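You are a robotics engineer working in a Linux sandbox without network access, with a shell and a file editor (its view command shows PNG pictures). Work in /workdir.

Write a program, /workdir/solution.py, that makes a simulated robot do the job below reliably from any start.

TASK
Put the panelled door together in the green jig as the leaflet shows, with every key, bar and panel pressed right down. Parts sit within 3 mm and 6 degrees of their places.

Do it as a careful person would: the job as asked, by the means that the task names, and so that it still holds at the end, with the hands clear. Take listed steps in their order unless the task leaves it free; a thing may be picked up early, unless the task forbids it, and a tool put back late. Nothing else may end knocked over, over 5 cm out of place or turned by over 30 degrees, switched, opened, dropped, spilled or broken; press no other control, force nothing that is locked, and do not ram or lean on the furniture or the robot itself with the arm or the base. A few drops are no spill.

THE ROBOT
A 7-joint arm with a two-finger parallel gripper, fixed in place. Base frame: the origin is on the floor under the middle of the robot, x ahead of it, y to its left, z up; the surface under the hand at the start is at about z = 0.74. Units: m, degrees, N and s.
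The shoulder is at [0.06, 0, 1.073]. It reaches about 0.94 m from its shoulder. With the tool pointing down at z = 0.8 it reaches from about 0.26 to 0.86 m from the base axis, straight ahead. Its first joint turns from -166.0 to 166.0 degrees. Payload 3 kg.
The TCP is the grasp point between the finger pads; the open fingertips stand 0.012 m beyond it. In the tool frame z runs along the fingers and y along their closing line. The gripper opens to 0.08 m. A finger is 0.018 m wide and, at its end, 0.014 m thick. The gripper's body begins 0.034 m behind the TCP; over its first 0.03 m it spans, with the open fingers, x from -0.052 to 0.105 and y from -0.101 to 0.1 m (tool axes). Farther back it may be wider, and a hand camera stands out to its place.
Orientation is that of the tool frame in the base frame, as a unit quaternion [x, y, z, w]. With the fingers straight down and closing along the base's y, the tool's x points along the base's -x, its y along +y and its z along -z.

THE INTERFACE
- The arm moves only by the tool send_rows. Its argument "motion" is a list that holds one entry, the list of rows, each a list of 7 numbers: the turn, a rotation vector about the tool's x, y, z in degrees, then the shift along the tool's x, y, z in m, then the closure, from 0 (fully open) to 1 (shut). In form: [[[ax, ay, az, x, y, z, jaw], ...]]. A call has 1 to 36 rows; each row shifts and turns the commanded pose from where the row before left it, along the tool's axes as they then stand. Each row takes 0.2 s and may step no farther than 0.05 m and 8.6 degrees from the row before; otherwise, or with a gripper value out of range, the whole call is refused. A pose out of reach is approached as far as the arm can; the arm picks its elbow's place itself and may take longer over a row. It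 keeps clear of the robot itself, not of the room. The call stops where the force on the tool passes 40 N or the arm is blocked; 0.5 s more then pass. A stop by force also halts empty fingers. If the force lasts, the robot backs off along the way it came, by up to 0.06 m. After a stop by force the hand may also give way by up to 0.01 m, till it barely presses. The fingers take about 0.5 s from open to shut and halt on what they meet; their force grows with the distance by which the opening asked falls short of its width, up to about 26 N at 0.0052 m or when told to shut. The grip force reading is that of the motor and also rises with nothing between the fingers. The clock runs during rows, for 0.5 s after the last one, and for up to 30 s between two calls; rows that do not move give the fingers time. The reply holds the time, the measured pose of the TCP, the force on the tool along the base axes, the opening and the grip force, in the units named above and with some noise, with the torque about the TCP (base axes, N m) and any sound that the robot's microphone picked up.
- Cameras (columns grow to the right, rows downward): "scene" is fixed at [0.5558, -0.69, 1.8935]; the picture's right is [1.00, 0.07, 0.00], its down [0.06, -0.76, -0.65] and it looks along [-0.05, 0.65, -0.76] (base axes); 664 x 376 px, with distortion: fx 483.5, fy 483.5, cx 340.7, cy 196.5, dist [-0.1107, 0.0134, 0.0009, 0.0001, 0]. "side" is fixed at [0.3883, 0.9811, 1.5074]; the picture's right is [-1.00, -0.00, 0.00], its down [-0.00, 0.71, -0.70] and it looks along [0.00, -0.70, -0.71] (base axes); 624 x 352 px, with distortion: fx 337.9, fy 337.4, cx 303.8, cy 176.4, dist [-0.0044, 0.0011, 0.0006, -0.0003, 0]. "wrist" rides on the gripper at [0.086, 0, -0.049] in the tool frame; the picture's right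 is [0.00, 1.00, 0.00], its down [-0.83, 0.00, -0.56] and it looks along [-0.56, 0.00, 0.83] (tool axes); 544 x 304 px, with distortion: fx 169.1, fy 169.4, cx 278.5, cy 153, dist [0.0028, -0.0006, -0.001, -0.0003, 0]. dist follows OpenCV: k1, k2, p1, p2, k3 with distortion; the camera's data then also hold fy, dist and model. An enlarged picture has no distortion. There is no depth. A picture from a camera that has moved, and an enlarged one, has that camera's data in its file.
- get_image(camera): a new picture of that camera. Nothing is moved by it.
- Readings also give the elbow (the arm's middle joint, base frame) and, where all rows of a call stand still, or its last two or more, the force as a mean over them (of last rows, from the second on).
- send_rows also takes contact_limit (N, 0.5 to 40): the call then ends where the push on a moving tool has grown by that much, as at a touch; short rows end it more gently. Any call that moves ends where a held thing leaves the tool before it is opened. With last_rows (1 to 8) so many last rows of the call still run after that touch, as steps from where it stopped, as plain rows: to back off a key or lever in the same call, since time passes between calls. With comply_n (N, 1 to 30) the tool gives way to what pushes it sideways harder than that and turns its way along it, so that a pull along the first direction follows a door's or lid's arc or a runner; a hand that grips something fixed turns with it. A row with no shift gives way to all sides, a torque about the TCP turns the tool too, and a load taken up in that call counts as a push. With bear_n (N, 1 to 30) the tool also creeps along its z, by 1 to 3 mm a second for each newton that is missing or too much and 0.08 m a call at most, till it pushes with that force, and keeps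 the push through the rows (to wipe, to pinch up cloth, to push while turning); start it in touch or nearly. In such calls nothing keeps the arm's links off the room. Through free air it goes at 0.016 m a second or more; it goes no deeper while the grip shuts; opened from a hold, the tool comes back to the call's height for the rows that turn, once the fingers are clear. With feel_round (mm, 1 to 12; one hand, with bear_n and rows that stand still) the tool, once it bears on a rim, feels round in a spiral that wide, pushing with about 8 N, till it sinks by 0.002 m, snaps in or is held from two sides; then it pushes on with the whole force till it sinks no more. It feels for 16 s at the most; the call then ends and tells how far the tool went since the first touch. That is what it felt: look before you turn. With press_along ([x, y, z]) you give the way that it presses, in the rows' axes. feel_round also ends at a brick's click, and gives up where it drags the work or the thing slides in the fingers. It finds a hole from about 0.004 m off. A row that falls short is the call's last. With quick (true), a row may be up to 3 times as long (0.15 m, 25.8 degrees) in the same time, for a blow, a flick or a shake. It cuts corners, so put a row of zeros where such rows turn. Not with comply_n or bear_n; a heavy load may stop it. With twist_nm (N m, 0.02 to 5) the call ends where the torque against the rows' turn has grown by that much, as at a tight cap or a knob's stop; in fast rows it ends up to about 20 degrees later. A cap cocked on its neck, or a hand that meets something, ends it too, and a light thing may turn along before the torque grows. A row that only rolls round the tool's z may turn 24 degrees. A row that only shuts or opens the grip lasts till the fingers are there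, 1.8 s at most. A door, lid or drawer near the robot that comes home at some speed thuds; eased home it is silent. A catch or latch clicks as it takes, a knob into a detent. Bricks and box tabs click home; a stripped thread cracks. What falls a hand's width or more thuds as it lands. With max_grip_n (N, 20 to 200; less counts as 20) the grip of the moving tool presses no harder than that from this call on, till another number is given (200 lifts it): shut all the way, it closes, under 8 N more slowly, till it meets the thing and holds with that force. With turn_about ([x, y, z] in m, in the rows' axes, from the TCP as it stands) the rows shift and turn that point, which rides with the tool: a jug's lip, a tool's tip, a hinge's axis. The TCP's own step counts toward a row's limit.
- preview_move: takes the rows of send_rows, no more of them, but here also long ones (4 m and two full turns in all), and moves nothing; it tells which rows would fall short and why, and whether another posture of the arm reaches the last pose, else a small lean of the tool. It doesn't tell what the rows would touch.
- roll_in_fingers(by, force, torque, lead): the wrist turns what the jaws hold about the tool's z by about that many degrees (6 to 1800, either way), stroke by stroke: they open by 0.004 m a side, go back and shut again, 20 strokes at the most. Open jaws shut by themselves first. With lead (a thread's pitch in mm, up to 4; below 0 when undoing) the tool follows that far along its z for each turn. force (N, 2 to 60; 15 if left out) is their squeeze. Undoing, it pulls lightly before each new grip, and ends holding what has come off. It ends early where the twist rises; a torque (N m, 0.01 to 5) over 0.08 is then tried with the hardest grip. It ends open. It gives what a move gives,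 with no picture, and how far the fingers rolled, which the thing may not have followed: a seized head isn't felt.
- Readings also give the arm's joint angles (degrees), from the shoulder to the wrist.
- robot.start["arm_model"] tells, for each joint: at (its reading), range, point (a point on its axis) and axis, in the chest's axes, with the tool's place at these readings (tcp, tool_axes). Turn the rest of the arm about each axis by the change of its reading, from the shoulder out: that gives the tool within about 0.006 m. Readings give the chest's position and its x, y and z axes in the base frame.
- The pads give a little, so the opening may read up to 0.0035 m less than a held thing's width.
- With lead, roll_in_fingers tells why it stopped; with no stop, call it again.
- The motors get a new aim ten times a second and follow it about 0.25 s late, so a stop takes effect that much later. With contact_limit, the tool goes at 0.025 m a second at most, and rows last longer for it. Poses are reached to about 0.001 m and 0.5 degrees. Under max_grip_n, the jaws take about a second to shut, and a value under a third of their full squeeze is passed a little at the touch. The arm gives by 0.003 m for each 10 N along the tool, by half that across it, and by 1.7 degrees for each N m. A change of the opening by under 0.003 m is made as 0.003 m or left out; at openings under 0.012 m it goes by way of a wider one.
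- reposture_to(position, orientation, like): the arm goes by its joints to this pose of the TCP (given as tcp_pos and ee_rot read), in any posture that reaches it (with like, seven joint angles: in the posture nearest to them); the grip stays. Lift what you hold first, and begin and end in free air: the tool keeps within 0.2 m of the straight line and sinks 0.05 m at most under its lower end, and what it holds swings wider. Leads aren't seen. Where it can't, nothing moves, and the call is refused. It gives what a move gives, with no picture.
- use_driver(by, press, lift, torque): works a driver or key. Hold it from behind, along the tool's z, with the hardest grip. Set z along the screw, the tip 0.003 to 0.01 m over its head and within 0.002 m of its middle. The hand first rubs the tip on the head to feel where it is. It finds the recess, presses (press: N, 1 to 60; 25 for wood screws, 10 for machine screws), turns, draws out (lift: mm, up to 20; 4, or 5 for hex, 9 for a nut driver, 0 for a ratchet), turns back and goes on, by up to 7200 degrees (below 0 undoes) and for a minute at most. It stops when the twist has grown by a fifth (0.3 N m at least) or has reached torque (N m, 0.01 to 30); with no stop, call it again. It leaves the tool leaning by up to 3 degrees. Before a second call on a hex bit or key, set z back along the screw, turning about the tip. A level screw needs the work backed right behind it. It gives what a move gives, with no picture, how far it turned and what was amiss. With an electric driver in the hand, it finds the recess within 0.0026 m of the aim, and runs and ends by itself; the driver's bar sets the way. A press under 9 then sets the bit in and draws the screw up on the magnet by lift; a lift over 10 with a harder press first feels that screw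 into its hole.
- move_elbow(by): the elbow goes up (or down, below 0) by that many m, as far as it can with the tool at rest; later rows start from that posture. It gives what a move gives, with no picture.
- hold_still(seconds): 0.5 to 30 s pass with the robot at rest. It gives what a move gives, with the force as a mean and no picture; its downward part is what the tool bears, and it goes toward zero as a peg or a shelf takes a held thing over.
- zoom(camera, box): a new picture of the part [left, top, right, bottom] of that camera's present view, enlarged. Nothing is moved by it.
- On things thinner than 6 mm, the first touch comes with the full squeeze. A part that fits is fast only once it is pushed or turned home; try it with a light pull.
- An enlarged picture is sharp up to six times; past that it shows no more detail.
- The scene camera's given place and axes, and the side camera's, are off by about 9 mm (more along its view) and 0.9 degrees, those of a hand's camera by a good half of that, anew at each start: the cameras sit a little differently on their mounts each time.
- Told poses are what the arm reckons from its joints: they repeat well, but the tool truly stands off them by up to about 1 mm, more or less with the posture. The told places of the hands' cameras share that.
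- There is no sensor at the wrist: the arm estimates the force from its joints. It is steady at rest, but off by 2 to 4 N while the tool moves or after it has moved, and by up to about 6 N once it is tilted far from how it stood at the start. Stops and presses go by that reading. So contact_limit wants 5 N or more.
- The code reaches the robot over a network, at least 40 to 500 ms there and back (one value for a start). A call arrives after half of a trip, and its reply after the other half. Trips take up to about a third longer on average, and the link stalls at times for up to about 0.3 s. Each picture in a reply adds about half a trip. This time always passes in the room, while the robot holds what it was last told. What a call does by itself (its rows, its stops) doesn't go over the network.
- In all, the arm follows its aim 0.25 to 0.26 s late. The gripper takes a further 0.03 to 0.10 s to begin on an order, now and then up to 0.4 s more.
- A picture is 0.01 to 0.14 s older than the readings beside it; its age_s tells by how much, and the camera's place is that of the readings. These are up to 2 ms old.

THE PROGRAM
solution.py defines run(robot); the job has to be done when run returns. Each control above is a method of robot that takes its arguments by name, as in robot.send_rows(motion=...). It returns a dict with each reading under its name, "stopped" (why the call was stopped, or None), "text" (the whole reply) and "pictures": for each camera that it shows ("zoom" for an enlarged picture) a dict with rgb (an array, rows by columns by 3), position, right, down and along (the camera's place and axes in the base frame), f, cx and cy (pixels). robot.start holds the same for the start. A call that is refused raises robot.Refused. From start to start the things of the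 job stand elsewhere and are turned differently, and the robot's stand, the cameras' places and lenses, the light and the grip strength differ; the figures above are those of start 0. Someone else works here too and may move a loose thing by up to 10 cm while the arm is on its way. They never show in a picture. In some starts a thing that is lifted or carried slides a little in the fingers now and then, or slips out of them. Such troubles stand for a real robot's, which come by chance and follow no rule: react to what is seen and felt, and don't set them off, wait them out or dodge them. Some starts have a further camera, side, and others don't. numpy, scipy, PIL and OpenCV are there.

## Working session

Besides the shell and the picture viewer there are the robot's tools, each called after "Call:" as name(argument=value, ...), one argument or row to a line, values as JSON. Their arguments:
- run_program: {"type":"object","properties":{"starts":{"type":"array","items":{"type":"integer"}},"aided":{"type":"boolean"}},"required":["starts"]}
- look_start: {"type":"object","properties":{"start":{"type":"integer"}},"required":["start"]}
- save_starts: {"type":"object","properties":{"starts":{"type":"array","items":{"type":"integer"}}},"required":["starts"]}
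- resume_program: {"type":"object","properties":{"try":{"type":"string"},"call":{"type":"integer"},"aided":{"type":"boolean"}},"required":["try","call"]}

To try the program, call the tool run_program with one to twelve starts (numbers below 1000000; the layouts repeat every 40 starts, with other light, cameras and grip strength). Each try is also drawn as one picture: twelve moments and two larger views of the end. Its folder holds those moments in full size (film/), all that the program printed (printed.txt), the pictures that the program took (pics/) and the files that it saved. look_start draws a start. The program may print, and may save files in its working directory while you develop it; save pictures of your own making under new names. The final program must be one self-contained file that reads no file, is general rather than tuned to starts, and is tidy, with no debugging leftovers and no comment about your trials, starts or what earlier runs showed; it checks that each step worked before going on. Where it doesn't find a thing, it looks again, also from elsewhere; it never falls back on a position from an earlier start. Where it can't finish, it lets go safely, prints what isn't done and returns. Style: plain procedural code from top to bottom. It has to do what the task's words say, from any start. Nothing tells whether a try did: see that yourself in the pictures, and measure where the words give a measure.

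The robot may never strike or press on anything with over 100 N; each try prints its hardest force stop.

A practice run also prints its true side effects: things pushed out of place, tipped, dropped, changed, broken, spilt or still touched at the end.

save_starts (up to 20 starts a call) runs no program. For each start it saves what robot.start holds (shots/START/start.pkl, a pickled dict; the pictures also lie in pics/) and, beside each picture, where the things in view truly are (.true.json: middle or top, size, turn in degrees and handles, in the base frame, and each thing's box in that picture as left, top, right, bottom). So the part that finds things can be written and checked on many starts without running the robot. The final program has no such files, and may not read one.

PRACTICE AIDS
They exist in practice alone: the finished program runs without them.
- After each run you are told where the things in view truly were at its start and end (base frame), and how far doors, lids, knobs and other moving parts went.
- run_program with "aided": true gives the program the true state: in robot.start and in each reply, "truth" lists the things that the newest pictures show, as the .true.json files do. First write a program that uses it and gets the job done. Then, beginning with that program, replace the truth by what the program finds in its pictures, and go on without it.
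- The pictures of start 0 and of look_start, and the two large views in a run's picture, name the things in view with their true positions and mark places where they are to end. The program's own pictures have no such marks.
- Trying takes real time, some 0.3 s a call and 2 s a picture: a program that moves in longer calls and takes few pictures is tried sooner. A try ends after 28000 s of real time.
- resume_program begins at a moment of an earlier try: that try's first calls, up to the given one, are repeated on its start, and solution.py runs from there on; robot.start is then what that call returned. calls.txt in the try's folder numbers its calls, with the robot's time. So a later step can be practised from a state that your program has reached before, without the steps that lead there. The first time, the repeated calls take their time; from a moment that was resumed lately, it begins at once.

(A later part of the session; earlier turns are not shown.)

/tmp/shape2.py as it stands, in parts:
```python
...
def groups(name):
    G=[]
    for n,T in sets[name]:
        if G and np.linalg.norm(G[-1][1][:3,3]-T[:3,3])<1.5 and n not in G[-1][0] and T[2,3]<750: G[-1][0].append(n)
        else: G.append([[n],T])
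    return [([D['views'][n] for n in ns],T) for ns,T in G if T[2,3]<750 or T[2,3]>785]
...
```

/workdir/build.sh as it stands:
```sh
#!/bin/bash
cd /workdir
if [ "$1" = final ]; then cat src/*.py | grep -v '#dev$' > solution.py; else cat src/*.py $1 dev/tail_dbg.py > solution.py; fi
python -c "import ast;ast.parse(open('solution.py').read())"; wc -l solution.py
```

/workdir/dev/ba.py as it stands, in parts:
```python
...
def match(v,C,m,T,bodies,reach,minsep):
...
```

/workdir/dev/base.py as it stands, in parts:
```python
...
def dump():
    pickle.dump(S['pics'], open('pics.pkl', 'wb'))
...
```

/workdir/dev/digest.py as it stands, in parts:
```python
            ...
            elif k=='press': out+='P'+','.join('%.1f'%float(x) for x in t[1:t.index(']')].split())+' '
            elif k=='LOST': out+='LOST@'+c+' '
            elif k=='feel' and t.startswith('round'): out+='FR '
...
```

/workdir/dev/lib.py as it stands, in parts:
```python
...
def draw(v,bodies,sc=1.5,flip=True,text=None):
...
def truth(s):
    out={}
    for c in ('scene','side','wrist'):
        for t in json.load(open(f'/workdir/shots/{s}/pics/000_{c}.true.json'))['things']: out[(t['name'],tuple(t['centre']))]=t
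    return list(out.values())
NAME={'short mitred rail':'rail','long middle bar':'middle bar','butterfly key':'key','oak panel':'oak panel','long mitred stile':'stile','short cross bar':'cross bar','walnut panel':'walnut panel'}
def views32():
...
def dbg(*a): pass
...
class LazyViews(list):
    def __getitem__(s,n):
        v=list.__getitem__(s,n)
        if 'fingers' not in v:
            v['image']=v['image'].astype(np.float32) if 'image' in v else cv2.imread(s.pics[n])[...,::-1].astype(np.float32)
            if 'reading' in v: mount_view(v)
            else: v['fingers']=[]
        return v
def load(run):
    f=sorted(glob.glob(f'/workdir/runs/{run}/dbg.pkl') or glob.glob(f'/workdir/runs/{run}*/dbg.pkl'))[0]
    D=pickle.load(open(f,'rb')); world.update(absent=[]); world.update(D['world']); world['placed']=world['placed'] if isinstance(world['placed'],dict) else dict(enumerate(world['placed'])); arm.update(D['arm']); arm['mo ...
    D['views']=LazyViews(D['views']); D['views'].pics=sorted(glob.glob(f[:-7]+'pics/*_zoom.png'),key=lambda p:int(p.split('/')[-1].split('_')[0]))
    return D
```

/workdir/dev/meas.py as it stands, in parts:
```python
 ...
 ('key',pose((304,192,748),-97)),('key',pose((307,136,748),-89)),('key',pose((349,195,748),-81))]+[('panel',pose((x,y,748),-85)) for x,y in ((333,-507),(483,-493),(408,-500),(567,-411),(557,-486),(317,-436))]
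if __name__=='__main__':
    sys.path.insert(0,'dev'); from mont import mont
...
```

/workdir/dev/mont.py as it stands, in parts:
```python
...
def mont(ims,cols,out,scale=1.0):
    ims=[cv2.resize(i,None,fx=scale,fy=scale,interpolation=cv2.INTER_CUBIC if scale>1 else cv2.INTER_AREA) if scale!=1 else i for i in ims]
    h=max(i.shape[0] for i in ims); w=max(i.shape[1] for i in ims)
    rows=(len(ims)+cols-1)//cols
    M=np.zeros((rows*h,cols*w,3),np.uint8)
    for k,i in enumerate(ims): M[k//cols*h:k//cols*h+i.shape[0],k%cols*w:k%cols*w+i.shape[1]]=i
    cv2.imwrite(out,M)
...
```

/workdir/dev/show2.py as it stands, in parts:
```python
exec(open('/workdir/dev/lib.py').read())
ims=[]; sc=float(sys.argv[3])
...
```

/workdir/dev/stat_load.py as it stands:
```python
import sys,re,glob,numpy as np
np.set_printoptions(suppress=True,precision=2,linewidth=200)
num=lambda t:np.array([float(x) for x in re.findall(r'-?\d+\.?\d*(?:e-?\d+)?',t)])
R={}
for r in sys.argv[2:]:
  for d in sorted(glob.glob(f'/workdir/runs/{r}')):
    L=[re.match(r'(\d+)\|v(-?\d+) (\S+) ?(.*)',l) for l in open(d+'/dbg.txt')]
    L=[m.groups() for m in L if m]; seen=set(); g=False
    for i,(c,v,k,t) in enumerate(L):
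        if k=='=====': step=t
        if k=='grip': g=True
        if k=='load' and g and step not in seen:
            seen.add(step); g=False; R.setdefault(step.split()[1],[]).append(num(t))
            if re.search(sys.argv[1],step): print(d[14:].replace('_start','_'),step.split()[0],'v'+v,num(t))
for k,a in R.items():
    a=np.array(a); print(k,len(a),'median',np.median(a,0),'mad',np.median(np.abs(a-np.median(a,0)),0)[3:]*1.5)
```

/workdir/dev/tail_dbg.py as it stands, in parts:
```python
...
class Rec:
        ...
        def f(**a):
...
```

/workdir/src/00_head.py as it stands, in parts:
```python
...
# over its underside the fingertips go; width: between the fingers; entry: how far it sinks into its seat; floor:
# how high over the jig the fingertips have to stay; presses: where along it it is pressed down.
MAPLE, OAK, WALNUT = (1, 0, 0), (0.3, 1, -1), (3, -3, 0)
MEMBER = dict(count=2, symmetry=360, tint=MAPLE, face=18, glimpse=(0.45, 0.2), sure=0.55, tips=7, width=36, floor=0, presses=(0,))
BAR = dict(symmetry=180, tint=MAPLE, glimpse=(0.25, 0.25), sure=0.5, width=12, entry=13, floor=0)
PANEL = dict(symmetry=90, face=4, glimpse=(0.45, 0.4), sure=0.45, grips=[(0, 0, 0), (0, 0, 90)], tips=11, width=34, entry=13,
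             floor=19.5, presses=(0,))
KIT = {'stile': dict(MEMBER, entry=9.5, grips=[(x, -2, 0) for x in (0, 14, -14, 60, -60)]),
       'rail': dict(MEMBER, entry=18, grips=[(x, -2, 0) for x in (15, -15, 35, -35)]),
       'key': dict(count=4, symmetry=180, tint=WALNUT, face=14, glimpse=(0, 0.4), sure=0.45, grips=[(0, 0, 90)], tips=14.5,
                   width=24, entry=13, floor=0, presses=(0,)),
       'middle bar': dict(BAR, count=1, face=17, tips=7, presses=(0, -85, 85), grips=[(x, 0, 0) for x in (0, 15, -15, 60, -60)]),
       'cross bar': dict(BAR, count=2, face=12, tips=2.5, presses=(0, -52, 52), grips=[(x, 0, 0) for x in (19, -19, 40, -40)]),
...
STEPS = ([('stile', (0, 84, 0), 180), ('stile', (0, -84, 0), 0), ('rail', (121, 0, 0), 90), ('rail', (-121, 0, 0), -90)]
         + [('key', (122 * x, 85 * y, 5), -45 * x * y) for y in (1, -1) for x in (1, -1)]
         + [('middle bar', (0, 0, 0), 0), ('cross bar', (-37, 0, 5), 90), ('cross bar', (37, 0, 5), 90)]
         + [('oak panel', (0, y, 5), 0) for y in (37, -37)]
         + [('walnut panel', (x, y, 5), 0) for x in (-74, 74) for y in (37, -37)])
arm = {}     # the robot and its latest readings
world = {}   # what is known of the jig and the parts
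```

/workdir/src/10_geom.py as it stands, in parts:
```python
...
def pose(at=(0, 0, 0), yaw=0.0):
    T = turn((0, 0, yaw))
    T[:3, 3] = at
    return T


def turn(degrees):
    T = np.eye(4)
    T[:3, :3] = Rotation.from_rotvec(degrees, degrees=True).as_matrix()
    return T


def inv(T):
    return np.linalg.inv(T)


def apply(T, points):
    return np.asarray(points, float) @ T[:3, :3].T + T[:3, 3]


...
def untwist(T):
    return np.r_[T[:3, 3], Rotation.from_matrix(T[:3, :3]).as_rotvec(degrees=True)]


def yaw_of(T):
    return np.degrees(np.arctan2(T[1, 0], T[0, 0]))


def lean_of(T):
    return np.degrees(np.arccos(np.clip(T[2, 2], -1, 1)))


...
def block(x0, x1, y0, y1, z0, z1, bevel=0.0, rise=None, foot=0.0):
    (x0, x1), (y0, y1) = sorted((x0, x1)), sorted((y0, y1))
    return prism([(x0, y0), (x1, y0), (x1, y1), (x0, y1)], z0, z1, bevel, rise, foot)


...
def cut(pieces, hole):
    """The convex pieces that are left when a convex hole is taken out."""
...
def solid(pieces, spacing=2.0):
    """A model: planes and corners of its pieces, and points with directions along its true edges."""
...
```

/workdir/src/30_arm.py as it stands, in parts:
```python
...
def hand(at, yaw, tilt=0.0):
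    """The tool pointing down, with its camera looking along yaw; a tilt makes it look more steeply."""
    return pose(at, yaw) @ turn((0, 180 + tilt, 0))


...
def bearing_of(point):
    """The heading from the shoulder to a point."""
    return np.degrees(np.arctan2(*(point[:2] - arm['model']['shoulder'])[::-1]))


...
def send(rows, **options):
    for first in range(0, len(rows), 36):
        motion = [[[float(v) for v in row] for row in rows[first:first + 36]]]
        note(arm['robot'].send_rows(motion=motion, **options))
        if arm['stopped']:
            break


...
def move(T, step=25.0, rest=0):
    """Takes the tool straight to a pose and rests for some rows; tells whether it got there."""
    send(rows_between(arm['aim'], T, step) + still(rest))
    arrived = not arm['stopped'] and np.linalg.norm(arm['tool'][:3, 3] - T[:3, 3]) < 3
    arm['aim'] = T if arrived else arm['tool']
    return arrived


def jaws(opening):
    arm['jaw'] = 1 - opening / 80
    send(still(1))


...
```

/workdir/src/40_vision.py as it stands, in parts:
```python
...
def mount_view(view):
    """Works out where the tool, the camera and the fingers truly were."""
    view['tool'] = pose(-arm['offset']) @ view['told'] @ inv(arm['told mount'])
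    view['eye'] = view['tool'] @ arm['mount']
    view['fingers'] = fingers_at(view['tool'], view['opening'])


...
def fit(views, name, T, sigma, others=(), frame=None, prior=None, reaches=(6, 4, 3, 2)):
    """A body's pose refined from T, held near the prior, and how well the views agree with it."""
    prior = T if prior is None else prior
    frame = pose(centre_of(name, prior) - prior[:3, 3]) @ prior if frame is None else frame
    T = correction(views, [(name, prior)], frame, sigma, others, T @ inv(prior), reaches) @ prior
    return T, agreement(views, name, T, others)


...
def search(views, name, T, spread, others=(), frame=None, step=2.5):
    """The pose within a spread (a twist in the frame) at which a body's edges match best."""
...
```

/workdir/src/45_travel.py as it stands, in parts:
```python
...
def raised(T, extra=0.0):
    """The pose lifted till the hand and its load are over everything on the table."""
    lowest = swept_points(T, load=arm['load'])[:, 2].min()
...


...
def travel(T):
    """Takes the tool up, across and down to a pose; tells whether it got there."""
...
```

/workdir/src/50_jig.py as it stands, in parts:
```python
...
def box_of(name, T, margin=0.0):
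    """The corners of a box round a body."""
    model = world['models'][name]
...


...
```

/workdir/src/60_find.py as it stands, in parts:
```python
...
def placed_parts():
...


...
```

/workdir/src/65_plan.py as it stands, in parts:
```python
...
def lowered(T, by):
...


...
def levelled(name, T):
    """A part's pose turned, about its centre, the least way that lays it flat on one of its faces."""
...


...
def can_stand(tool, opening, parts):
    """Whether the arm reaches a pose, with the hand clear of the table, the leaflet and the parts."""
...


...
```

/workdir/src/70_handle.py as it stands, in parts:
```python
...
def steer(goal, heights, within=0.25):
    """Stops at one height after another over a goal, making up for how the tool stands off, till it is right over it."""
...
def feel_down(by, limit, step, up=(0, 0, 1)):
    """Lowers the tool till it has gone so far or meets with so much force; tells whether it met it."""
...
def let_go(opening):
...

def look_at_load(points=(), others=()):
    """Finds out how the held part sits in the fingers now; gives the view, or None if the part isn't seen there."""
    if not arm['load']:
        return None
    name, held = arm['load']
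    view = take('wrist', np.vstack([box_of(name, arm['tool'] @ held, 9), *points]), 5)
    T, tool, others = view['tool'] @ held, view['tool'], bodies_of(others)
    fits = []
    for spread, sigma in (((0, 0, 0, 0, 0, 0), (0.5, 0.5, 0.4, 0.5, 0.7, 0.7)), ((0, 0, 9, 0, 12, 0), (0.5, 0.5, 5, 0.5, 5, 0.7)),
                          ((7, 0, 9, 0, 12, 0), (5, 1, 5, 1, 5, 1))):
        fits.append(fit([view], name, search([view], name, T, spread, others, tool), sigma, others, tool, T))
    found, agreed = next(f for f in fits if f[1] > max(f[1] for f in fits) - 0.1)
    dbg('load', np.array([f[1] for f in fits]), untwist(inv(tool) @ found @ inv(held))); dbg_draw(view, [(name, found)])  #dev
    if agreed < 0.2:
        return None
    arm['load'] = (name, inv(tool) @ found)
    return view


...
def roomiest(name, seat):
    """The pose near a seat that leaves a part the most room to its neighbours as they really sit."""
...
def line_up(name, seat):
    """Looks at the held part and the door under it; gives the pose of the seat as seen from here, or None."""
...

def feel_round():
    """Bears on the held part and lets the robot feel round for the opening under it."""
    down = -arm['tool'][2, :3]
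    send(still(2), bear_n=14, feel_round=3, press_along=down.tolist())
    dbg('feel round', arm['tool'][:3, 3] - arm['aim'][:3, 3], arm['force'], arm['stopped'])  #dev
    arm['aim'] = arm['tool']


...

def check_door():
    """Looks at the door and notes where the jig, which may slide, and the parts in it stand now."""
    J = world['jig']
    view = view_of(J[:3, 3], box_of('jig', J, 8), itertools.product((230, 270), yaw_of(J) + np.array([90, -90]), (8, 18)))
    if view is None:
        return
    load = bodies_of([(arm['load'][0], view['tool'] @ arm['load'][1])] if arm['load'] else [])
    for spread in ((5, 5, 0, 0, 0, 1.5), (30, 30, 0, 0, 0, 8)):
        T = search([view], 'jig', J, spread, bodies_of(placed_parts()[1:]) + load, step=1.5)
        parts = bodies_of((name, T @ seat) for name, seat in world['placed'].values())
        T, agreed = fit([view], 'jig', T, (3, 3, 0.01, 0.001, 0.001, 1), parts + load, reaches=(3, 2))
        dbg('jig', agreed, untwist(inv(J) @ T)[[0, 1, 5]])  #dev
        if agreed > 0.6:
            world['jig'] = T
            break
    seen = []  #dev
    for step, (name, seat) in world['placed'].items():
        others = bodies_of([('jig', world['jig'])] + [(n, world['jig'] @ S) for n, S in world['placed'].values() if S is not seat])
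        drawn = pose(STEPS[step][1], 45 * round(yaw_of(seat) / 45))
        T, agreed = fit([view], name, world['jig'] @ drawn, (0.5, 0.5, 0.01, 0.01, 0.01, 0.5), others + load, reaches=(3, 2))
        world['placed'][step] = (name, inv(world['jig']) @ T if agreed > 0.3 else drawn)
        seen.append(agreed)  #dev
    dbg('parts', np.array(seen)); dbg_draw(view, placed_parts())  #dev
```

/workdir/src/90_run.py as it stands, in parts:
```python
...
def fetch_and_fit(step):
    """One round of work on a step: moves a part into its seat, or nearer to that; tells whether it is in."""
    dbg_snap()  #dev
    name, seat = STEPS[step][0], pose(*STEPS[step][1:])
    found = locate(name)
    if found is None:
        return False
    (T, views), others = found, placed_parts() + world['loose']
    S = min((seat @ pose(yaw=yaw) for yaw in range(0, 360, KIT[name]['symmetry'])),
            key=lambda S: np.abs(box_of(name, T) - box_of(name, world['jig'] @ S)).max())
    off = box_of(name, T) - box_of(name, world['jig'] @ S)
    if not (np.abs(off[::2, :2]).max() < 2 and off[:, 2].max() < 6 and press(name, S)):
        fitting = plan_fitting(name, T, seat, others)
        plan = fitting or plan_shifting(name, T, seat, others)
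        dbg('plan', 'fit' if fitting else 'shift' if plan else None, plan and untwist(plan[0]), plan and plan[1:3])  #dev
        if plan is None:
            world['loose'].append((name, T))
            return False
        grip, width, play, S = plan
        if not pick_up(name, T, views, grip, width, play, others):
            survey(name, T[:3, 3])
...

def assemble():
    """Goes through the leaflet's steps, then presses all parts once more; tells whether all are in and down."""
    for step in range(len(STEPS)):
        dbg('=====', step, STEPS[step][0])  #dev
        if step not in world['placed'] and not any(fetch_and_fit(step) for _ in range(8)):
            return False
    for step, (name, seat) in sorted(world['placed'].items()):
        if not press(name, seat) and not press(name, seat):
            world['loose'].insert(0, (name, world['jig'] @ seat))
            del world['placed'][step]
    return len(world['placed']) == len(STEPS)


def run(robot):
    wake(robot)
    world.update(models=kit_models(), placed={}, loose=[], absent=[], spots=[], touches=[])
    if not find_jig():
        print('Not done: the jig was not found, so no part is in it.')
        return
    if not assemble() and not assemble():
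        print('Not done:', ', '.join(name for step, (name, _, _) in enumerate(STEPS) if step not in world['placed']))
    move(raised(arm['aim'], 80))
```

View /tmp/a.png

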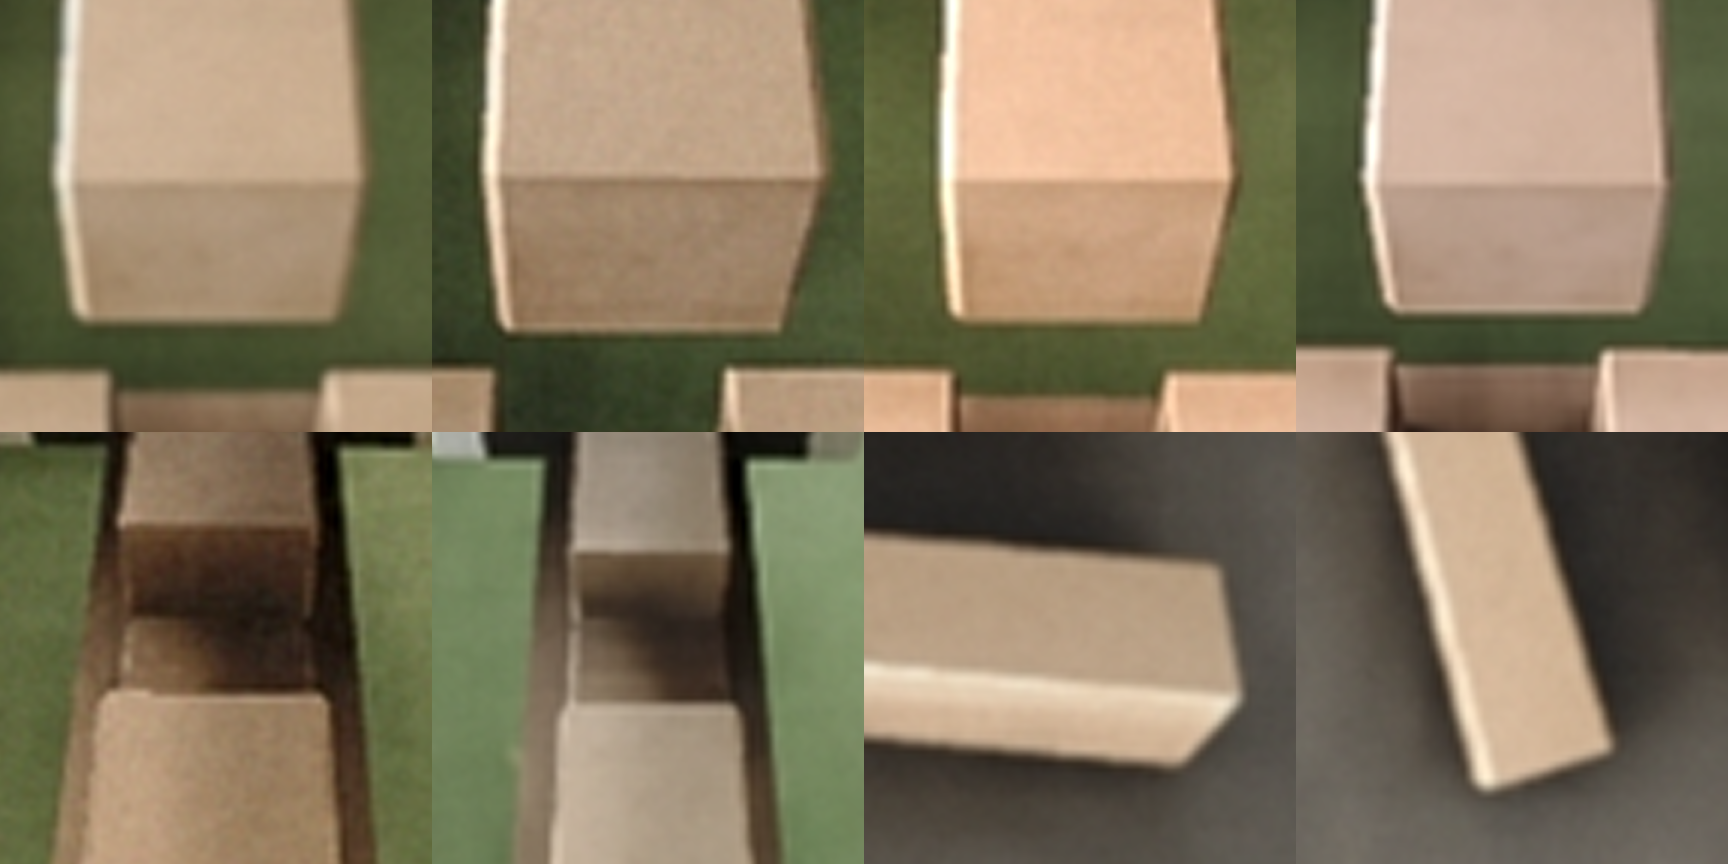

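```bash
cd /workdir && export OMP_NUM_THREADS=1; cat > dev/cases_bar.py <<'E'
exec(open('/workdir/dev/lib.py').read())
import re,copy
cases=[]
for d in sorted(glob.glob('/workdir/runs/018_*')):
    D=load(d.split('/')[-1]); L=[re.match(r'(\d+)\|v(-?\d+) (\S+) ?(.*)',l) for l in open(d+'/dbg.txt')]; L=[m.groups() for m in L if m]; seen=set()
    for i,(c,v,k,t) in enumerate(L):
        if k=='=====': step=t
        if k=='grip' and 'bar' in step and step not in seen:
            seen.add(step); v=int(v); name=step.split(' ',1)[1]
            nxt=[x for x in L[i+1:i+4] if x[2]=='load']
            if not nxt: continue
            o=D['log'][int(c)-1][2]; tool=np.eye(4); tool[:3,:3]=Rotation.from_quat(o['ee_rot']).as_matrix(); tool[:3,3]=np.array(o['tcp_pos'])*1000
            V=[D['views'][j] for j in (v-2,v-1,v,v+1,v+2)]
            T=[p for n,p in D['draws'] if n==v][-1][0][1]
            V=[dict(x,image=x['image'].astype(np.uint8),fingers=[S for _,S in x['fingers']]) for x in V]
            cases.append((d[18:]+' '+step.split()[0],name,T,tool,V))
pickle.dump(cases,open('/tmp/bars.pkl','wb')); print(len(cases))
E
python dev/cases_bar.py
cat > dev/t_bar.py <<'E'
exec(open('/workdir/dev/lib.py').read())
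cases=pickle.load(open('/tmp/bars.pkl','rb'))
for c in cases:
    for v in c[4]: v['image']=v['image'].astype(np.float32); v['fingers']=[(world['models']['finger'],S) for S in v['fingers']]
def lath(h,w,z0,z1,b):
    p=block(-h,h,z0,z1,-w,w,b,foot=b) if b else block(-h,h,z0,z1,-w,w)
    return p[:,[0,2,1,3]]
def cross(h,w,z,b): return solid(cut([lath(h,w,0,z,b)], block(-6.5, 6.5, -9, 9, -5, 6.6)))
def test(name,model,show=False):
    if model: world['models'][name]=model
    R=[]
    for tag,n,T,tool,V in cases:
        if n!=name: continue
        T,a0=fit(V[:3],n,T,(1,1,1,2,2,2))
        held=inv(tool)@T; held=pose((0,-held[1,3],0))@held
        v=V[3]; t=v['tool']; P=t@held
        fits=[fit([v],n,search([v],n,P,sp,[],t),sg,[],t,P) for sp,sg in (((0,0,0,0,0,0),(0.5,0.5,0.4,0.5,0.7,0.7)),((0,0,9,0,12,0),(0.5,0.5,5,0.5,5,0.7)),((7,0,9,0,12,0),(5,1,5,1,5,1)))]
        d=[untwist(inv(t)@f[0]@inv(held)) for f in fits]
        R.append(np.r_[a0,[f[1] for f in fits],d[0],d[1][[0,2,4]],d[2][[0,2,4]]])
        if show: print(tag,R[-1])
    R=np.array(R); print(' agree',R[:,:4].mean(0),'min',R[:,1].min().round(2),'mean',R[:,4:].mean(0),'\n rms',np.sqrt((R[:,4:]**2).mean(0)))
if __name__=='__main__':
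    test('cross bar',None)
    for a in ((75.2,6,13,0),(75.2,6,13,0.6),(75.2,6,13,0.8)):
        print(a); test('cross bar',cross(*a))
E
time timeout 570 python dev/t_bar.py
```

```text
29
 agree [0.84 0.65 0.51 0.58] min 0.43 mean [-0.1   0.39 -0.03 -0.02  0.04  0.1  -0.05 -3.31  5.    0.42 -2.02  2.59] 
 rms [0.18 0.47 0.08 0.02 0.13 0.22 0.09 4.67 6.45 2.43 3.77 4.42]
(75.2, 6, 13, 0)
 agree [0.74 0.53 0.52 0.68] min 0.32 mean [-0.    0.11  0.02 -0.01  0.04 -0.04 -0.02  2.06  1.09 -1.15  2.02  0.11] 
 rms [0.1  0.26 0.07 0.01 0.15 0.23 0.1  3.51 3.55 1.83 2.77 2.12]
(75.2, 6, 13, 0.6)
 agree [0.85 0.53 0.52 0.59] min 0.38 mean [-0.04  0.2  -0.02 -0.01 -0.01  0.13 -0.03 -2.63  3.    0.14 -1.07  1.31] 
 rms [0.09 0.25 0.05 0.02 0.07 0.18 0.05 4.06 4.93 1.07 1.47 3.04]
(75.2, 6, 13, 0.8)
 agree [0.75 0.52 0.52 0.59] min 0.4 mean [-0.02  0.24 -0.02 -0.01 -0.01  0.2  -0.03 -3.38  3.26  0.3  -1.4   0.93] 
 rms [0.08 0.29 0.06 0.02 0.13 0.26 0.07 4.41 5.28 1.03 1.74 2.34]
real	0m13.793s
user	0m13.092s
sys	0m0.402s
```

```bash
cd /workdir && export OMP_NUM_THREADS=1; python - <<'E'
__name__='x'
exec(open('/workdir/dev/t_bar.py').read())
test('cross bar',None,True)
tag,n,T,tool,V=[c for c in cases if c[1]=='cross bar'][0]
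print(untwist(inv(tool)@T), [v['image'].shape for v in V])
mont([draw(V[2],[(n,T)],1.2),draw(V[3],[(n,V[3]['tool']@inv(tool)@T)],1.2)],2,'/tmp/a.png')
E
```

```text
start1 9 [ 0.86  0.65  0.87  0.87  0.02 -0.29 -0.04 -0.02 -0.25  0.24  0.03 -1.81  0.76  0.1  -1.86  0.78]
start11 9 [ 0.79  0.43  0.51  0.47  0.01  0.39  0.07 -0.02 -0.01  0.18 -0.03 -5.7   9.77  3.76 -6.21  6.61]
start11 10 [ 0.71  0.66  0.59  0.38 -0.03  0.45  0.07 -0.02 -0.07 -0.06 -0.06 -4.88  9.72  4.43 -7.98  2.6 ]
start15 9 [ 0.88  0.73  0.37  0.32 -0.35  0.59 -0.13 -0.03  0.09  0.49 -0.08 -8.82 12.24  2.77 -3.8   7.8 ]
start18 9 [ 0.87  0.71  0.69  0.74 -0.06  0.58 -0.08 -0.06 -0.03 -0.34 -0.11  0.19  0.07 -1.22  1.53 -0.59]
start18 10 [ 0.76  0.67  0.36  0.43 -0.31  0.41 -0.11 -0.01  0.07  0.13 -0.04 -8.04  7.7   4.37 -4.45  8.22]
start23 9 [ 0.87  0.62  0.39  0.44 -0.13  0.39 -0.01 -0.01  0.06  0.24 -0.03 -0.81  8.09 -0.3   0.38  0.7 ]
start23 10 [ 0.82  0.64  0.44  0.59 -0.31  0.56 -0.16 -0.01 -0.06  0.25 -0.02 -1.16  7.95  0.39  1.46  6.3 ]
start3 9 [ 0.9   0.74  0.33  0.63 -0.11  0.59 -0.03 -0.01  0.07  0.13 -0.03 -2.89  2.33  0.11 -0.33  0.3 ]
start3 10 [ 0.86  0.62  0.3   0.72 -0.23  0.63 -0.11 -0.01  0.28  0.11 -0.02 -2.54  3.19 -0.09 -1.23 -0.27]
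start32 9 [ 0.89  0.7   0.27  0.28 -0.3   0.77 -0.13 -0.02  0.06  0.25 -0.08 -8.91  8.76 -4.79 -6.73  6.41]
start32 10 [ 0.85  0.76  0.27  0.28  0.05  0.68  0.07 -0.01  0.23  0.33 -0.07 -8.27  8.49 -3.02 -6.71  7.2 ]
start35 9 [ 0.84  0.71  0.74  0.67  0.03  0.26  0.05 -0.01  0.06 -0.13 -0.09  0.35 -0.06 -1.24  1.58 -3.84]
start35 10 [ 0.74  0.45  0.35  0.66  0.17  0.26  0.1  -0.03 -0.04 -0.01 -0.01 -1.13  3.04  0.4   0.19  0.64]
start36 9 [ 0.81  0.58  0.78  0.8   0.01  0.03  0.   -0.    0.21  0.13  0.02 -0.98  1.73  0.85 -1.04  1.61]
start36 10 [ 0.84  0.56  0.69  0.78  0.01  0.09 -0.02 -0.01  0.16 -0.04  0.02 -1.14  1.57  1.53 -0.32  0.27]
start7 9 [ 0.9   0.74  0.73  0.8  -0.16  0.31 -0.02  0.   -0.07 -0.12 -0.3   0.33 -0.3  -0.97  1.21 -0.72]
 agree [0.84 0.65 0.51 0.58] min 0.43 mean [-0.1   0.39 -0.03 -0.02  0.04  0.1  -0.05 -3.31  5.    0.42 -2.02  2.59] 
 rms [0.18 0.47 0.08 0.02 0.13 0.22 0.09 4.67 6.45 2.43 3.77 4.42]
[-18.73   0.21  14.98  -0.25 179.93  -0.26] [(307, 544, 3), (307, 544, 3), (307, 544, 3), (307, 544, 3), (307, 544, 3)]
```

View /tmp/a.png

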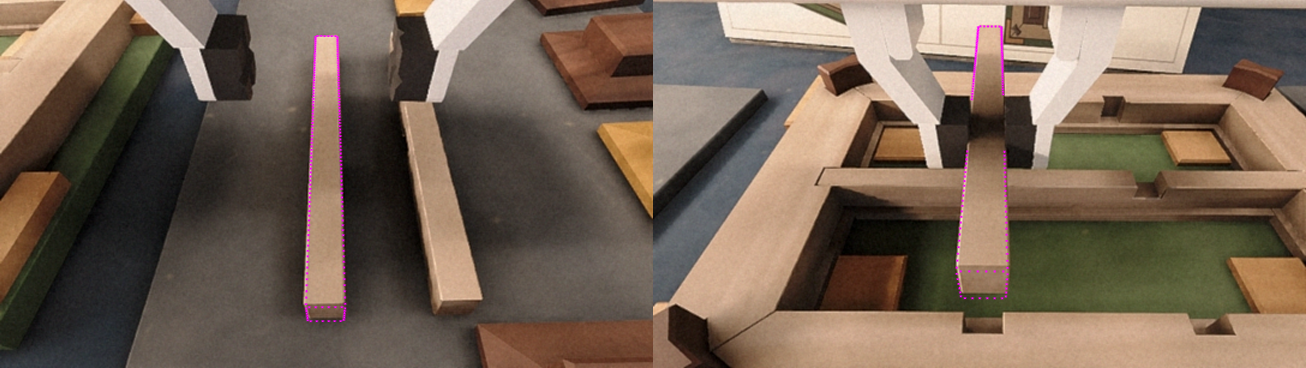

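```bash
cd /workdir && export OMP_NUM_THREADS=1; python - <<'E'
__name__='x'
exec(open('/workdir/dev/t_bar.py').read())
tag,n,T,tool,V=[c for c in cases if c[0]=='start32 9'][0]
D=load('018_start32'); v=D['views'][75]; F=[p for k,p in D['draws'] if k==75][-1][0][1]
print(untwist(inv(v['tool'])@F), untwist(inv(tool)@T), V[3]['n'], np.abs(V[3]['image']-v['image']).mean(), np.abs(V[3]['eye']-v['eye']).max())
print(untwist(inv(v['tool'])@v['reading']), arm['offset'])
T2,a=fit(V[:3],n,T,(1,1,1,2,2,2)); print(untwist(inv(tool)@T2))
E
```

```text
[-20.68  -0.16  15.64  -0.44 178.96  -0.09] [-18.72   0.77  14.44   0.08 179.55  -7.11] 75 0.0 0.0
[ 0.04  0.04 -0.03  0.13  0.03 -0.58] [0.58 0.86 0.76]
[-18.73   0.77  14.44   0.08 179.55  -7.13]
```

```bash
cd /workdir && export OMP_NUM_THREADS=1; python - <<'E'
import re
s=open('dev/t_bar.py').read()
s=s.replace("        held=inv(tool)@T;","        roll=lean_of(T); z=T[2,3]; T=levelled(n,T) if np.abs(box_of(n,levelled(n,T))-box_of(n,T)).max()<1 else T\n        held=inv(tool)@T;")
s=s.replace("R.append(np.r_[a0,[f[1] for f in fits],d[0],","R.append(np.r_[a0,[f[1] for f in fits],roll,z-748,d[0][[0,1,2,4,5]],")
s=s.replace("((75.2,6,13,0),(75.2,6,13,0.6),(75.2,6,13,0.8))","((75.2,6,13,0),(75.2,6,13,0.5),(75.2,6,13,0.65),(75.2,6,13,0.8))")
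open('dev/t_bar.py','w').write(s)
E
timeout 570 python dev/t_bar.py
```

```text
 agree [0.84 0.71 0.78 0.84] min 0.48 mean [ 4.04  0.09 -0.14 -0.1  -0.04 -0.03  0.14 -0.1  -0.09  0.12 -0.42  0.3  -0.14] 
 rms [4.05 0.68 0.25 0.16 0.08 0.17 0.25 0.19 0.64 0.4  0.98 0.97 0.5 ]
(75.2, 6, 13, 0)
 agree [0.74 0.61 0.67 0.82] min 0.47 mean [ 2.82  0.81 -0.02 -0.09  0.05 -0.11 -0.03 -0.14  0.54  0.56 -1.48  2.4  -0.31] 
 rms [2.89 1.03 0.16 0.22 0.1  0.21 0.21 0.2  2.76 1.97 1.9  2.73 1.42]
(75.2, 6, 13, 0.5)
 agree [0.88 0.6  0.67 0.76] min 0.29 mean [ 3.52  0.25 -0.06 -0.06 -0.04 -0.03  0.06 -0.02 -0.35  0.2  -0.8   0.44 -0.29] 
 rms [3.58 0.57 0.13 0.12 0.08 0.11 0.18 0.04 0.73 1.03 0.9  0.77 1.04]
(75.2, 6, 13, 0.65)
 agree [0.84 0.58 0.63 0.68] min 0.31 mean [ 3.76  0.31 -0.04 -0.03 -0.02 -0.04  0.03 -0.01 -0.63  0.16 -0.36 -0.32 -0.2 ] 
 rms [3.82 0.62 0.1  0.14 0.06 0.11 0.17 0.03 0.85 1.2  0.68 0.85 0.92]
(75.2, 6, 13, 0.8)
 agree [0.75 0.58 0.62 0.65] min 0.26 mean [ 4.1   0.32 -0.03  0.01  0.   -0.05  0.05 -0.01 -1.42  0.5   0.11 -1.    0.21] 
 rms [4.16 0.62 0.1  0.17 0.05 0.13 0.21 0.1  2.4  2.03 0.78 1.31 0.88]
```

```bash
cd /workdir && export OMP_NUM_THREADS=1; python - <<'E'
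__name__='x'
exec(open('/workdir/dev/t_bar.py').read())
world['models']['cross bar']=cross(75.2,6,13,0.55)
ims=[]
for tag,n,T,tool,V in cases:
    if n!='cross bar': continue
    L=levelled(n,T); out=[]
    T1,a1=fit(V[:3],n,L,(1,1,1,2,2,2)); T0,a0=fit(V[:3],n,L,(1,1,1,0.01,2,2))
    print(tag,'up',np.degrees(T1[2,:2]),'a %.2f %.2f'%(a1,a0),'z %.1f %.1f'%(T1[2,3],T0[2,3]),'eyes',*[apply(inv(L),v['eye'][:3,3]).round(0) for v in V[:2]])
for t in truth(0):
    if 'bar' in t['name']: print(t)
E
```

```text
start1 9 up [0.32 1.18] a 0.86 0.82 z 747.6 747.5 eyes [ -1.  77. 173.] [-72.  25. 174.]
start11 9 up [-0.2   0.61] a 0.89 0.89 z 748.6 748.6 eyes [ -8.  77. 172.] [-74.  17. 172.]
start11 10 up [-0.14  0.63] a 0.85 0.85 z 748.9 748.8 eyes [ -6.  76. 171.] [-74.  20. 172.]
start15 9 up [0.27 1.15] a 0.87 0.87 z 748.2 748.1 eyes [-19.  75. 172.] [-75.   7. 172.]
start18 9 up [-0.22  0.92] a 0.89 0.89 z 748.6 748.6 eyes [-16.  76. 172.] [-77.  13. 172.]
start18 10 up [-0.14  1.02] a 0.84 0.81 z 748.3 748.3 eyes [-11.  76. 173.] [-75.  16. 173.]
start23 9 up [0.1  0.89] a 0.90 0.90 z 747.8 747.8 eyes [-25.  73. 172.] [-77.   1. 172.]
start23 10 up [0.18 1.09] a 0.85 0.79 z 747.2 747.0 eyes [-19.  75. 173.] [-74.   5. 174.]
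start3 9 up [0.02 1.42] a 0.91 0.88 z 747.6 747.5 eyes [-45.  65. 173.] [-77. -18. 173.]
start3 10 up [0.14 1.29] a 0.88 0.86 z 747.4 747.3 eyes [-38.  67. 173.] [-77. -14. 173.]
start32 9 up [0.02 2.51] a 0.91 0.87 z 748.0 747.6 eyes [ -8.  78. 172.] [-74.  19. 173.]
start32 10 up [0.03 2.53] a 0.87 0.84 z 748.1 747.7 eyes [ -5.  78. 173.] [-75.  23. 173.]
start35 9 up [-0.22  1.75] a 0.85 0.85 z 748.8 748.6 eyes [-28.  74. 172.] [-77.   0. 172.]
start35 10 up [-0.07  1.2 ] a 0.79 0.85 z 749.1 748.8 eyes [-23.  75. 170.] [-76.   3. 171.]
start36 9 up [ 0.01 -1.37] a 0.79 0.79 z 748.7 748.4 eyes [ 26. -73. 172.] [ 78.  -1. 172.]
start36 10 up [-0.01 -1.33] a 0.84 0.79 z 748.4 748.5 eyes [ 22. -74. 172.] [ 77.  -6. 172.]
start7 9 up [0.08 1.05] a 0.92 0.91 z 748.2 748.2 eyes [-10.  76. 172.] [-76.  19. 172.]
{'name': 'short cross bar', 'centre': [0.704, 0.065, 0.754], 'size': [0.15, 0.012, 0.013], 'yaw': 45.0, 'tilt': 0, 'foot_top_z': [0.748, 0.761], 'box': [211, 234, 220, 241]}
{'name': 'short cross bar', 'centre': [0.732, 0.036, 0.754], 'size': [0.15, 0.012, 0.013], 'yaw': 45.0, 'tilt': 0, 'foot_top_z': [0.748, 0.761]}
{'name': 'long middle bar', 'centre': [0.688, 0.11, 0.757], 'size': [0.224, 0.02, 0.018], 'yaw': 45.0, 'tilt': 0, 'foot_top_z': [0.748, 0.766], 'box': [214, 227, 237, 244]}
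```

```bash
cd /workdir && python dev/stat_load.py 'stile|rail|key|panel|middle' '01[678]_*' | sed 's/  */ /g; s/\[ /[/; s/\]//' | awk 'function a(x){return x<0?-x:x} $2+0==$2 && $3!="median" && (a($7)>0.8||a($9)>0.8||a($11)>0.8)'
```

```text
018_1 4 v47 [0.33 0.64 0.66 0.06 -0.15 -3.96 -0.11 0.1 0.19
018_1 5 v54 [0.25 0.54 0.64 0.24 -0.08 -2.16 0.02 0.47 -0.03
018_15 8 v68 [0.58 0.8 0.61 0.07 0.04 -0.97 -0.06 0.27 0.11
018_18 3 v35 [0.29 0.55 0.92 1.15 0.05 3.88 -0.09 -6.53 -0.74
018_18 8 v75 [0.55 0.81 0.88 0.08 -0.12 -1.15 0.04 0.19 -0.2 
018_18 11 v96 [0.38 0.89 0.9 -0.26 -0.13 2.39 0.13 0.1 -0.48
018_32 4 v39 [0.21 0.59 0.64 0.13 0.09 1.31 -0.12 0.54 0.19
018_32 13 v131 [0.16 0.93 0.93 0.14 0.15 2.16 -0.11 -0.55 0.02
018_35 2 v25 [0.47 0.79 0.79 0.17 -0.08 1.29 -0.03 0.18 -0.18
018_35 11 v109 [0.79 0.88 0.9 -0.22 -0.12 0.83 -0.09 0.16 0.2 
018_35 16 v150 [0.44 0.7 0.76 -0.92 -0.14 -0.77 0.01 -0.49 -0.06
018_6 1 v18 [0.26 0.94 0.94 0.01 -0. 3.09 0.03 0.06 0.04
018_6 8 v78 [0.76 0.76 0.87 1.29 -0.02 -0.49 -0.2 0.07 0.06
018_8 1 v18 [0.51 0.47 0.68 1. 0.23 -0.75 -0.08 -0.2 0.15
018_8 8 v110 [0.68 0.81 0.85 0.01 0.18 -0.9 -0.02 0.33 0.38
```

```bash
cd /workdir && export OMP_NUM_THREADS=1; python - <<'E'
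exec(open('/workdir/dev/lib.py').read())
import re
for d in sorted(glob.glob('/workdir/runs/018_*')):
    D=load(d.split('/')[-1]); L=[re.match(r'(\d+)\|v(-?\d+) (\S+) ?(.*)',l) for l in open(d+'/dbg.txt')]; L=[m.groups() for m in L if m]; seen=set(); g=False; out=[]
    for c,v,k,t in L:
        if k=='=====': step=t
        if k=='grip': g=True
        if k=='load' and g and step not in seen and re.search('stile|rail|bar',step):
            seen.add(step); g=False; v=int(v); w=list.__getitem__(D['views'],v); w=dict(w); mount_view(w)
            H=inv(w['tool'])@[p for n,p in D['draws'] if n==v][0][0][1]; s=np.sign(H[0,0])
            out.append('%s %5.2f/%5.2f'%(step.split()[1][0],np.degrees(H[1,0]*s),apply(H,(0,-2*('bar' not in step),12))[1]))
    print(d[18:].ljust(8),' '.join(out))
E
```

```text
start1   s  0.20/-0.07 s  0.11/-0.13 r  0.12/-0.06 r -0.08/ 0.06 m  0.30/-0.09 c  0.44/-0.34
start11  s -0.23/-0.03 s -0.21/-0.10 r  0.05/-0.07 r -0.07/ 0.05 m  0.05/-0.01 c  0.18/ 0.01 c  0.05/ 0.19
start15  s -0.27/ 0.03 s -0.07/ 0.07 r  0.15/ 0.09 r -0.08/ 0.22 m  0.13/ 0.10 c  0.44/-0.28
start18  s -0.11/-0.17 s -0.04/-0.16 r -0.07/-0.07 r -0.43/-0.11 m -0.18/-0.14 c -0.08/-0.07 c  0.05/-0.11
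start23  s -0.10/ 0.02 s -0.00/-0.10 r  0.00/ 0.03 r  0.02/ 0.06 m -0.05/ 0.03 c  0.28/-0.13 c  0.31/-0.19
start3   s -0.08/ 0.17 s -0.04/ 0.10 r -0.03/ 0.19 r  0.46/ 0.29 m  0.01/ 0.12 c  0.39/-0.01 c  0.18/-0.10
start32  s -0.01/ 0.27 s  0.13/ 0.10 r  0.34/ 0.17 r  0.14/ 0.31 m  0.12/ 0.25 c  0.28/-0.17 c  0.36/-0.22
start35  s -0.07/-0.15 s -0.02/-0.15 r -0.10/-0.02 r  0.06/ 0.07 m -0.04/-0.12 c -0.19/ 0.09 c  0.07/-0.11
start36  s  0.04/-0.14 s -0.14/-0.11 r  0.20/-0.09 r  0.14/ 0.04 m  0.03/ 0.01 c  0.11/ 0.20 c -0.14/ 0.17
start6   s -0.08/-0.02 s  0.21/-0.06 r  0.03/ 0.05 r  0.09/ 0.11 m  0.09/-0.02
start7   s  0.02/-0.08 s  0.02/-0.17 r -0.25/-0.00 r  0.02/ 0.00 m  0.06/-0.05 c  0.37/-0.24
start8   s -0.12/ 0.16 s  0.42/ 0.19 r  0.31/ 0.18 r -0.03/ 0.14 m  0.22/ 0.18
```

```bash
cd /workdir && cat dev/ed.py && python - <<'E'
exec(open('/workdir/dev/ed.py').read())
import re
p='src/70_handle.py'; s=open(p).read()
def rep(a,b):
    global s
    assert s.count(a)==1,(s.count(a),a); s=s.replace(a,b)
def span(a,b,new):
    global s
    i=s.index(a); j=s.index(b,i); s=s[:i]+new+s[j:]
rep("    found, agreed = next(f for f in fits if f[1] > max(f[1] for f in fits) - 0.1)\n",
    "    # One view tells little about distance, so a freer fit has to be clearly better.\n"
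    "    found, agreed = fits[np.argmax([agreed for _, agreed in fits] - np.array([0, 0.12, 0.33]))]\n")
span("def feel_round():","def check_door():",'''def rub(height):
    """Bears lightly on a part that has caught on a rim and goes round in growing circles, till the tool is down to a height."""
    angles = np.radians(np.arange(0, 361, 45))
    for radius in (1.2, 1.8, 2.4):
        if arm['tool'][2, 3] > height:
            path = np.pad(radius / 1000 * np.c_[np.cos(angles), np.sin(angles)], ((1, 1), (0, 0)))
            send([[0, 0, 0, x, y, 0, arm['jaw']] for x, y in np.diff(path, axis=0)], bear_n=8)
            dbg('rub', radius, arm['tool'][:3, 3] - arm['aim'][:3, 3], 'over', arm['tool'][2, 3] - height, arm['force'], arm['stopped'])  #dev
            arm['aim'] = arm['tool']


def lower_in(name, goal):
    """Takes the tool from just over a seat down towards its goal."""
    kit = KIT[name]
    # A rail starts a little outward, so that it slides down between the mitres.
    outward = pose(-1.3 * (goal @ arm['load'][1])[:3, 1] * (name == 'rail'))
    if not steer(lowered(outward @ goal, -kit['entry']), (4.5, 3, 2, 3, 2)):
        return
    if name == 'rail' and not feel_down(arm['tool'][2, 3] - goal[2, 3] - 12.5, 8, 1.5):
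        steer(goal, (12, 11.5, 11))
    lowest = max(goal[2, 3] - 1, world['jig'][2, 3] + kit['floor'] + 12)
    if arm['load']:
        feel_down(arm['tool'][2, 3] - lowest, 10, 1.5)
    dbg('first', arm['tool'][2, 3] - goal[2, 3])  #dev
    if arm['load']:
        rub(lowest + 3)
    dbg('left', arm['tool'][2, 3] - goal[2, 3], untwist(inv(goal) @ arm['tool']))  #dev


def entered(name, T, S):
    """Whether a part is far enough in its seat to be pressed home. One end of a bar will do: drawn out, it would lift the frame."""
    off = box_of(name, T) - box_of(name, S)
    dbg('off', np.abs(off).max(0))  #dev
    sunk = KIT[name]['entry'] - off[:, 2]
    return np.abs(off[::2, :2]).max() < 3 and (sunk.max() > 1 if 'bar' in name else sunk.min() > 4.5)


def put_in(name, seat):
    """Lowers the held part into its seat and lets go of it there; tells whether it went in."""
    kit = KIT[name]
    for _ in range(3):
        roomy = roomiest(name, seat)
        target = world['jig'] @ roomy
        if not arm['load'] or not travel(raised(target @ inv(arm['load'][1]))) or not look_at_load():
            return False
        if not move(lowered(target @ inv(arm['load'][1]), -kit['entry'] - 6), 5, 2):
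            return False
        target = line_up(name, roomy)
        if target is None:
            return False
        lower_in(name, target @ inv(arm['load'][1]))
        view = look_at_load(box_of(name, target, 5), placed_parts())
        if not arm['load']:
            return False
        if entered(name, (view or arm)['tool'] @ arm['load'][1], target):
            let_go(kit['width'] + 6)
            return True
        move(lowered(arm['aim'], -kit['entry'] - 4), 4)
        check_door()
    return False


def press(name, seat):
    """Presses a part down with the shut fingertips; tells whether it sits right down."""
    kit, proud = KIT[name], []
    # Heights by touch differ a little from those by sight, alike for all parts.
    usual = np.median(world['touches']) if world['touches'] else 0.4
    for x in kit['presses']:
        spot = apply(world['jig'] @ seat, (x, 0, world['models'][name]['high'][2] + 12))
        headings = np.r_[yaw_of(arm['aim'] @ turn((0, 180, 0))), bearing_of(spot) + np.array([0, 90, -90, 180])]
        top = next((hand(spot, h) for h in headings if can_stand(hand(spot, h), 0, [])), None)
        if top is None or not travel(raised(top, 6)):
            return False
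        jaws(0)
        if arm['opening'] > 2:
            let_go(kit['width'] + 10)
            return False
        if not feel_down(arm['tool'][2, 3] - spot[2] - 3.5, 7, 2):
            feel_down(9, 6, 0.7)
        dbg('touch', arm['tool'][2, 3] - spot[2])  #dev
        rub(spot[2] + usual + 1.2)
        if kit['push']:
            feel_down(arm['tool'][2, 3] - spot[2] + 12, kit['push'], 1.5)
        proud.append(arm['tool'][2, 3] - spot[2])
        move(raised(top, 6), 10)
    dbg('press', np.array(proud), usual)  #dev
    down = usual - 3.5 < min(proud) and max(proud) < usual + 2
    world['touches'] += proud if down else []
    return down


''')
rep("        if agreed > 0.6:\n            world['jig'] = T","        if agreed > (0.4 if load else 0.6):\n            world['jig'] = T")
open(p,'w').write(s)

p='src/00_head.py'; s=open(p).read()
rep("how high over the jig the fingertips have to stay; presses: where along it it is pressed down.","how high over the jig the fingertips have to stay; presses: where along it it is pressed down; push: how hard, in N,\n# after a first light press, which is all that a panel's narrow ledges bear.")
rep("tips=7, width=36, floor=0, presses=(0,))","tips=7, width=36, floor=0,\n              presses=(0,), push=20)")
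rep("width=12, entry=13, floor=0)","width=12, entry=13, floor=0, push=22)")
rep("floor=19.5, presses=(0,))","floor=19.5, presses=(0,), push=0)")
rep("width=24, entry=13, floor=0, presses=(0,))","width=24, entry=13, floor=0, presses=(0,), push=22)")
open(p,'w').write(s)

p='src/90_run.py'; s=open(p).read()
rep('''    off = box_of(name, T) - box_of(name, world['jig'] @ S)
    if not (np.abs(off[::2, :2]).max() < 2 and off[:, 2].max() < 6 and press(name, S)):
''','''    if not (entered(name, T, world['jig'] @ S) and press(name, S)):
''')
span("def assemble():","def run(",'''def press_all():
    """Presses all parts in the jig once more; one that isn't down counts as loose again."""
    for step, (name, seat) in sorted(world['placed'].items()):
        if not press(name, seat) and not press(name, seat):
            world['loose'].insert(0, (name, world['jig'] @ seat))
            del world['placed'][step]


def steps_left():
    return [step for step in range(len(STEPS)) if step not in world['placed']]


def assemble():
    """Goes through the leaflet's steps till all parts are in and down, or till one has had too many rounds."""
    rounds = np.zeros(len(STEPS))
    while steps_left() and rounds.max() < 10:
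        step = steps_left()[0]
        if not rounds[step]: dbg('=====', step, STEPS[step][0])  #dev
        rounds[step] += 1
        if fetch_and_fit(step) and not steps_left():
            dbg('=====', 17, 'final')  #dev
            press_all()


''')
rep('''    if not assemble() and not assemble():
        print('Not done:', ', '.join(name for step, (name, _, _) in enumerate(STEPS) if step not in world['placed']))
''','''    assemble()
    if steps_left():
        print('Not done:', ', '.join(STEPS[step][0] for step in steps_left()))
''')
open(p,'w').write(s)

p='dev/digest.py'; s=open(p).read()
rep("            elif k=='LOST'","            elif k=='rub': out+='r%.1f '%float(t.split('over')[1].split()[0])\n            elif k=='first' and float(t)>(6.5 if 'panel' in out.split('\\n')[-1] else 2): out+='f%.1f '%float(t)\n            elif k=='touch' and float(t)>1.5: out+='t%.1f '%float(t)\n            elif k=='LOST'")
rep("[:5]))","[:9]))")
open(p,'w').write(s)
E
./build.sh
```

```text
def sub(f,a,b,n=1):
    s=open(f).read(); assert s.count(a)==n,(f,a,s.count(a)); open(f,'w').write(s.replace(a,b))
def between(f,a,b,new):
    s=open(f).read(); i=s.index(a); j=s.index(b,i) if b else len(s); open(f,'w').write(s[:i]+new+s[j:])
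1474 solution.py
```

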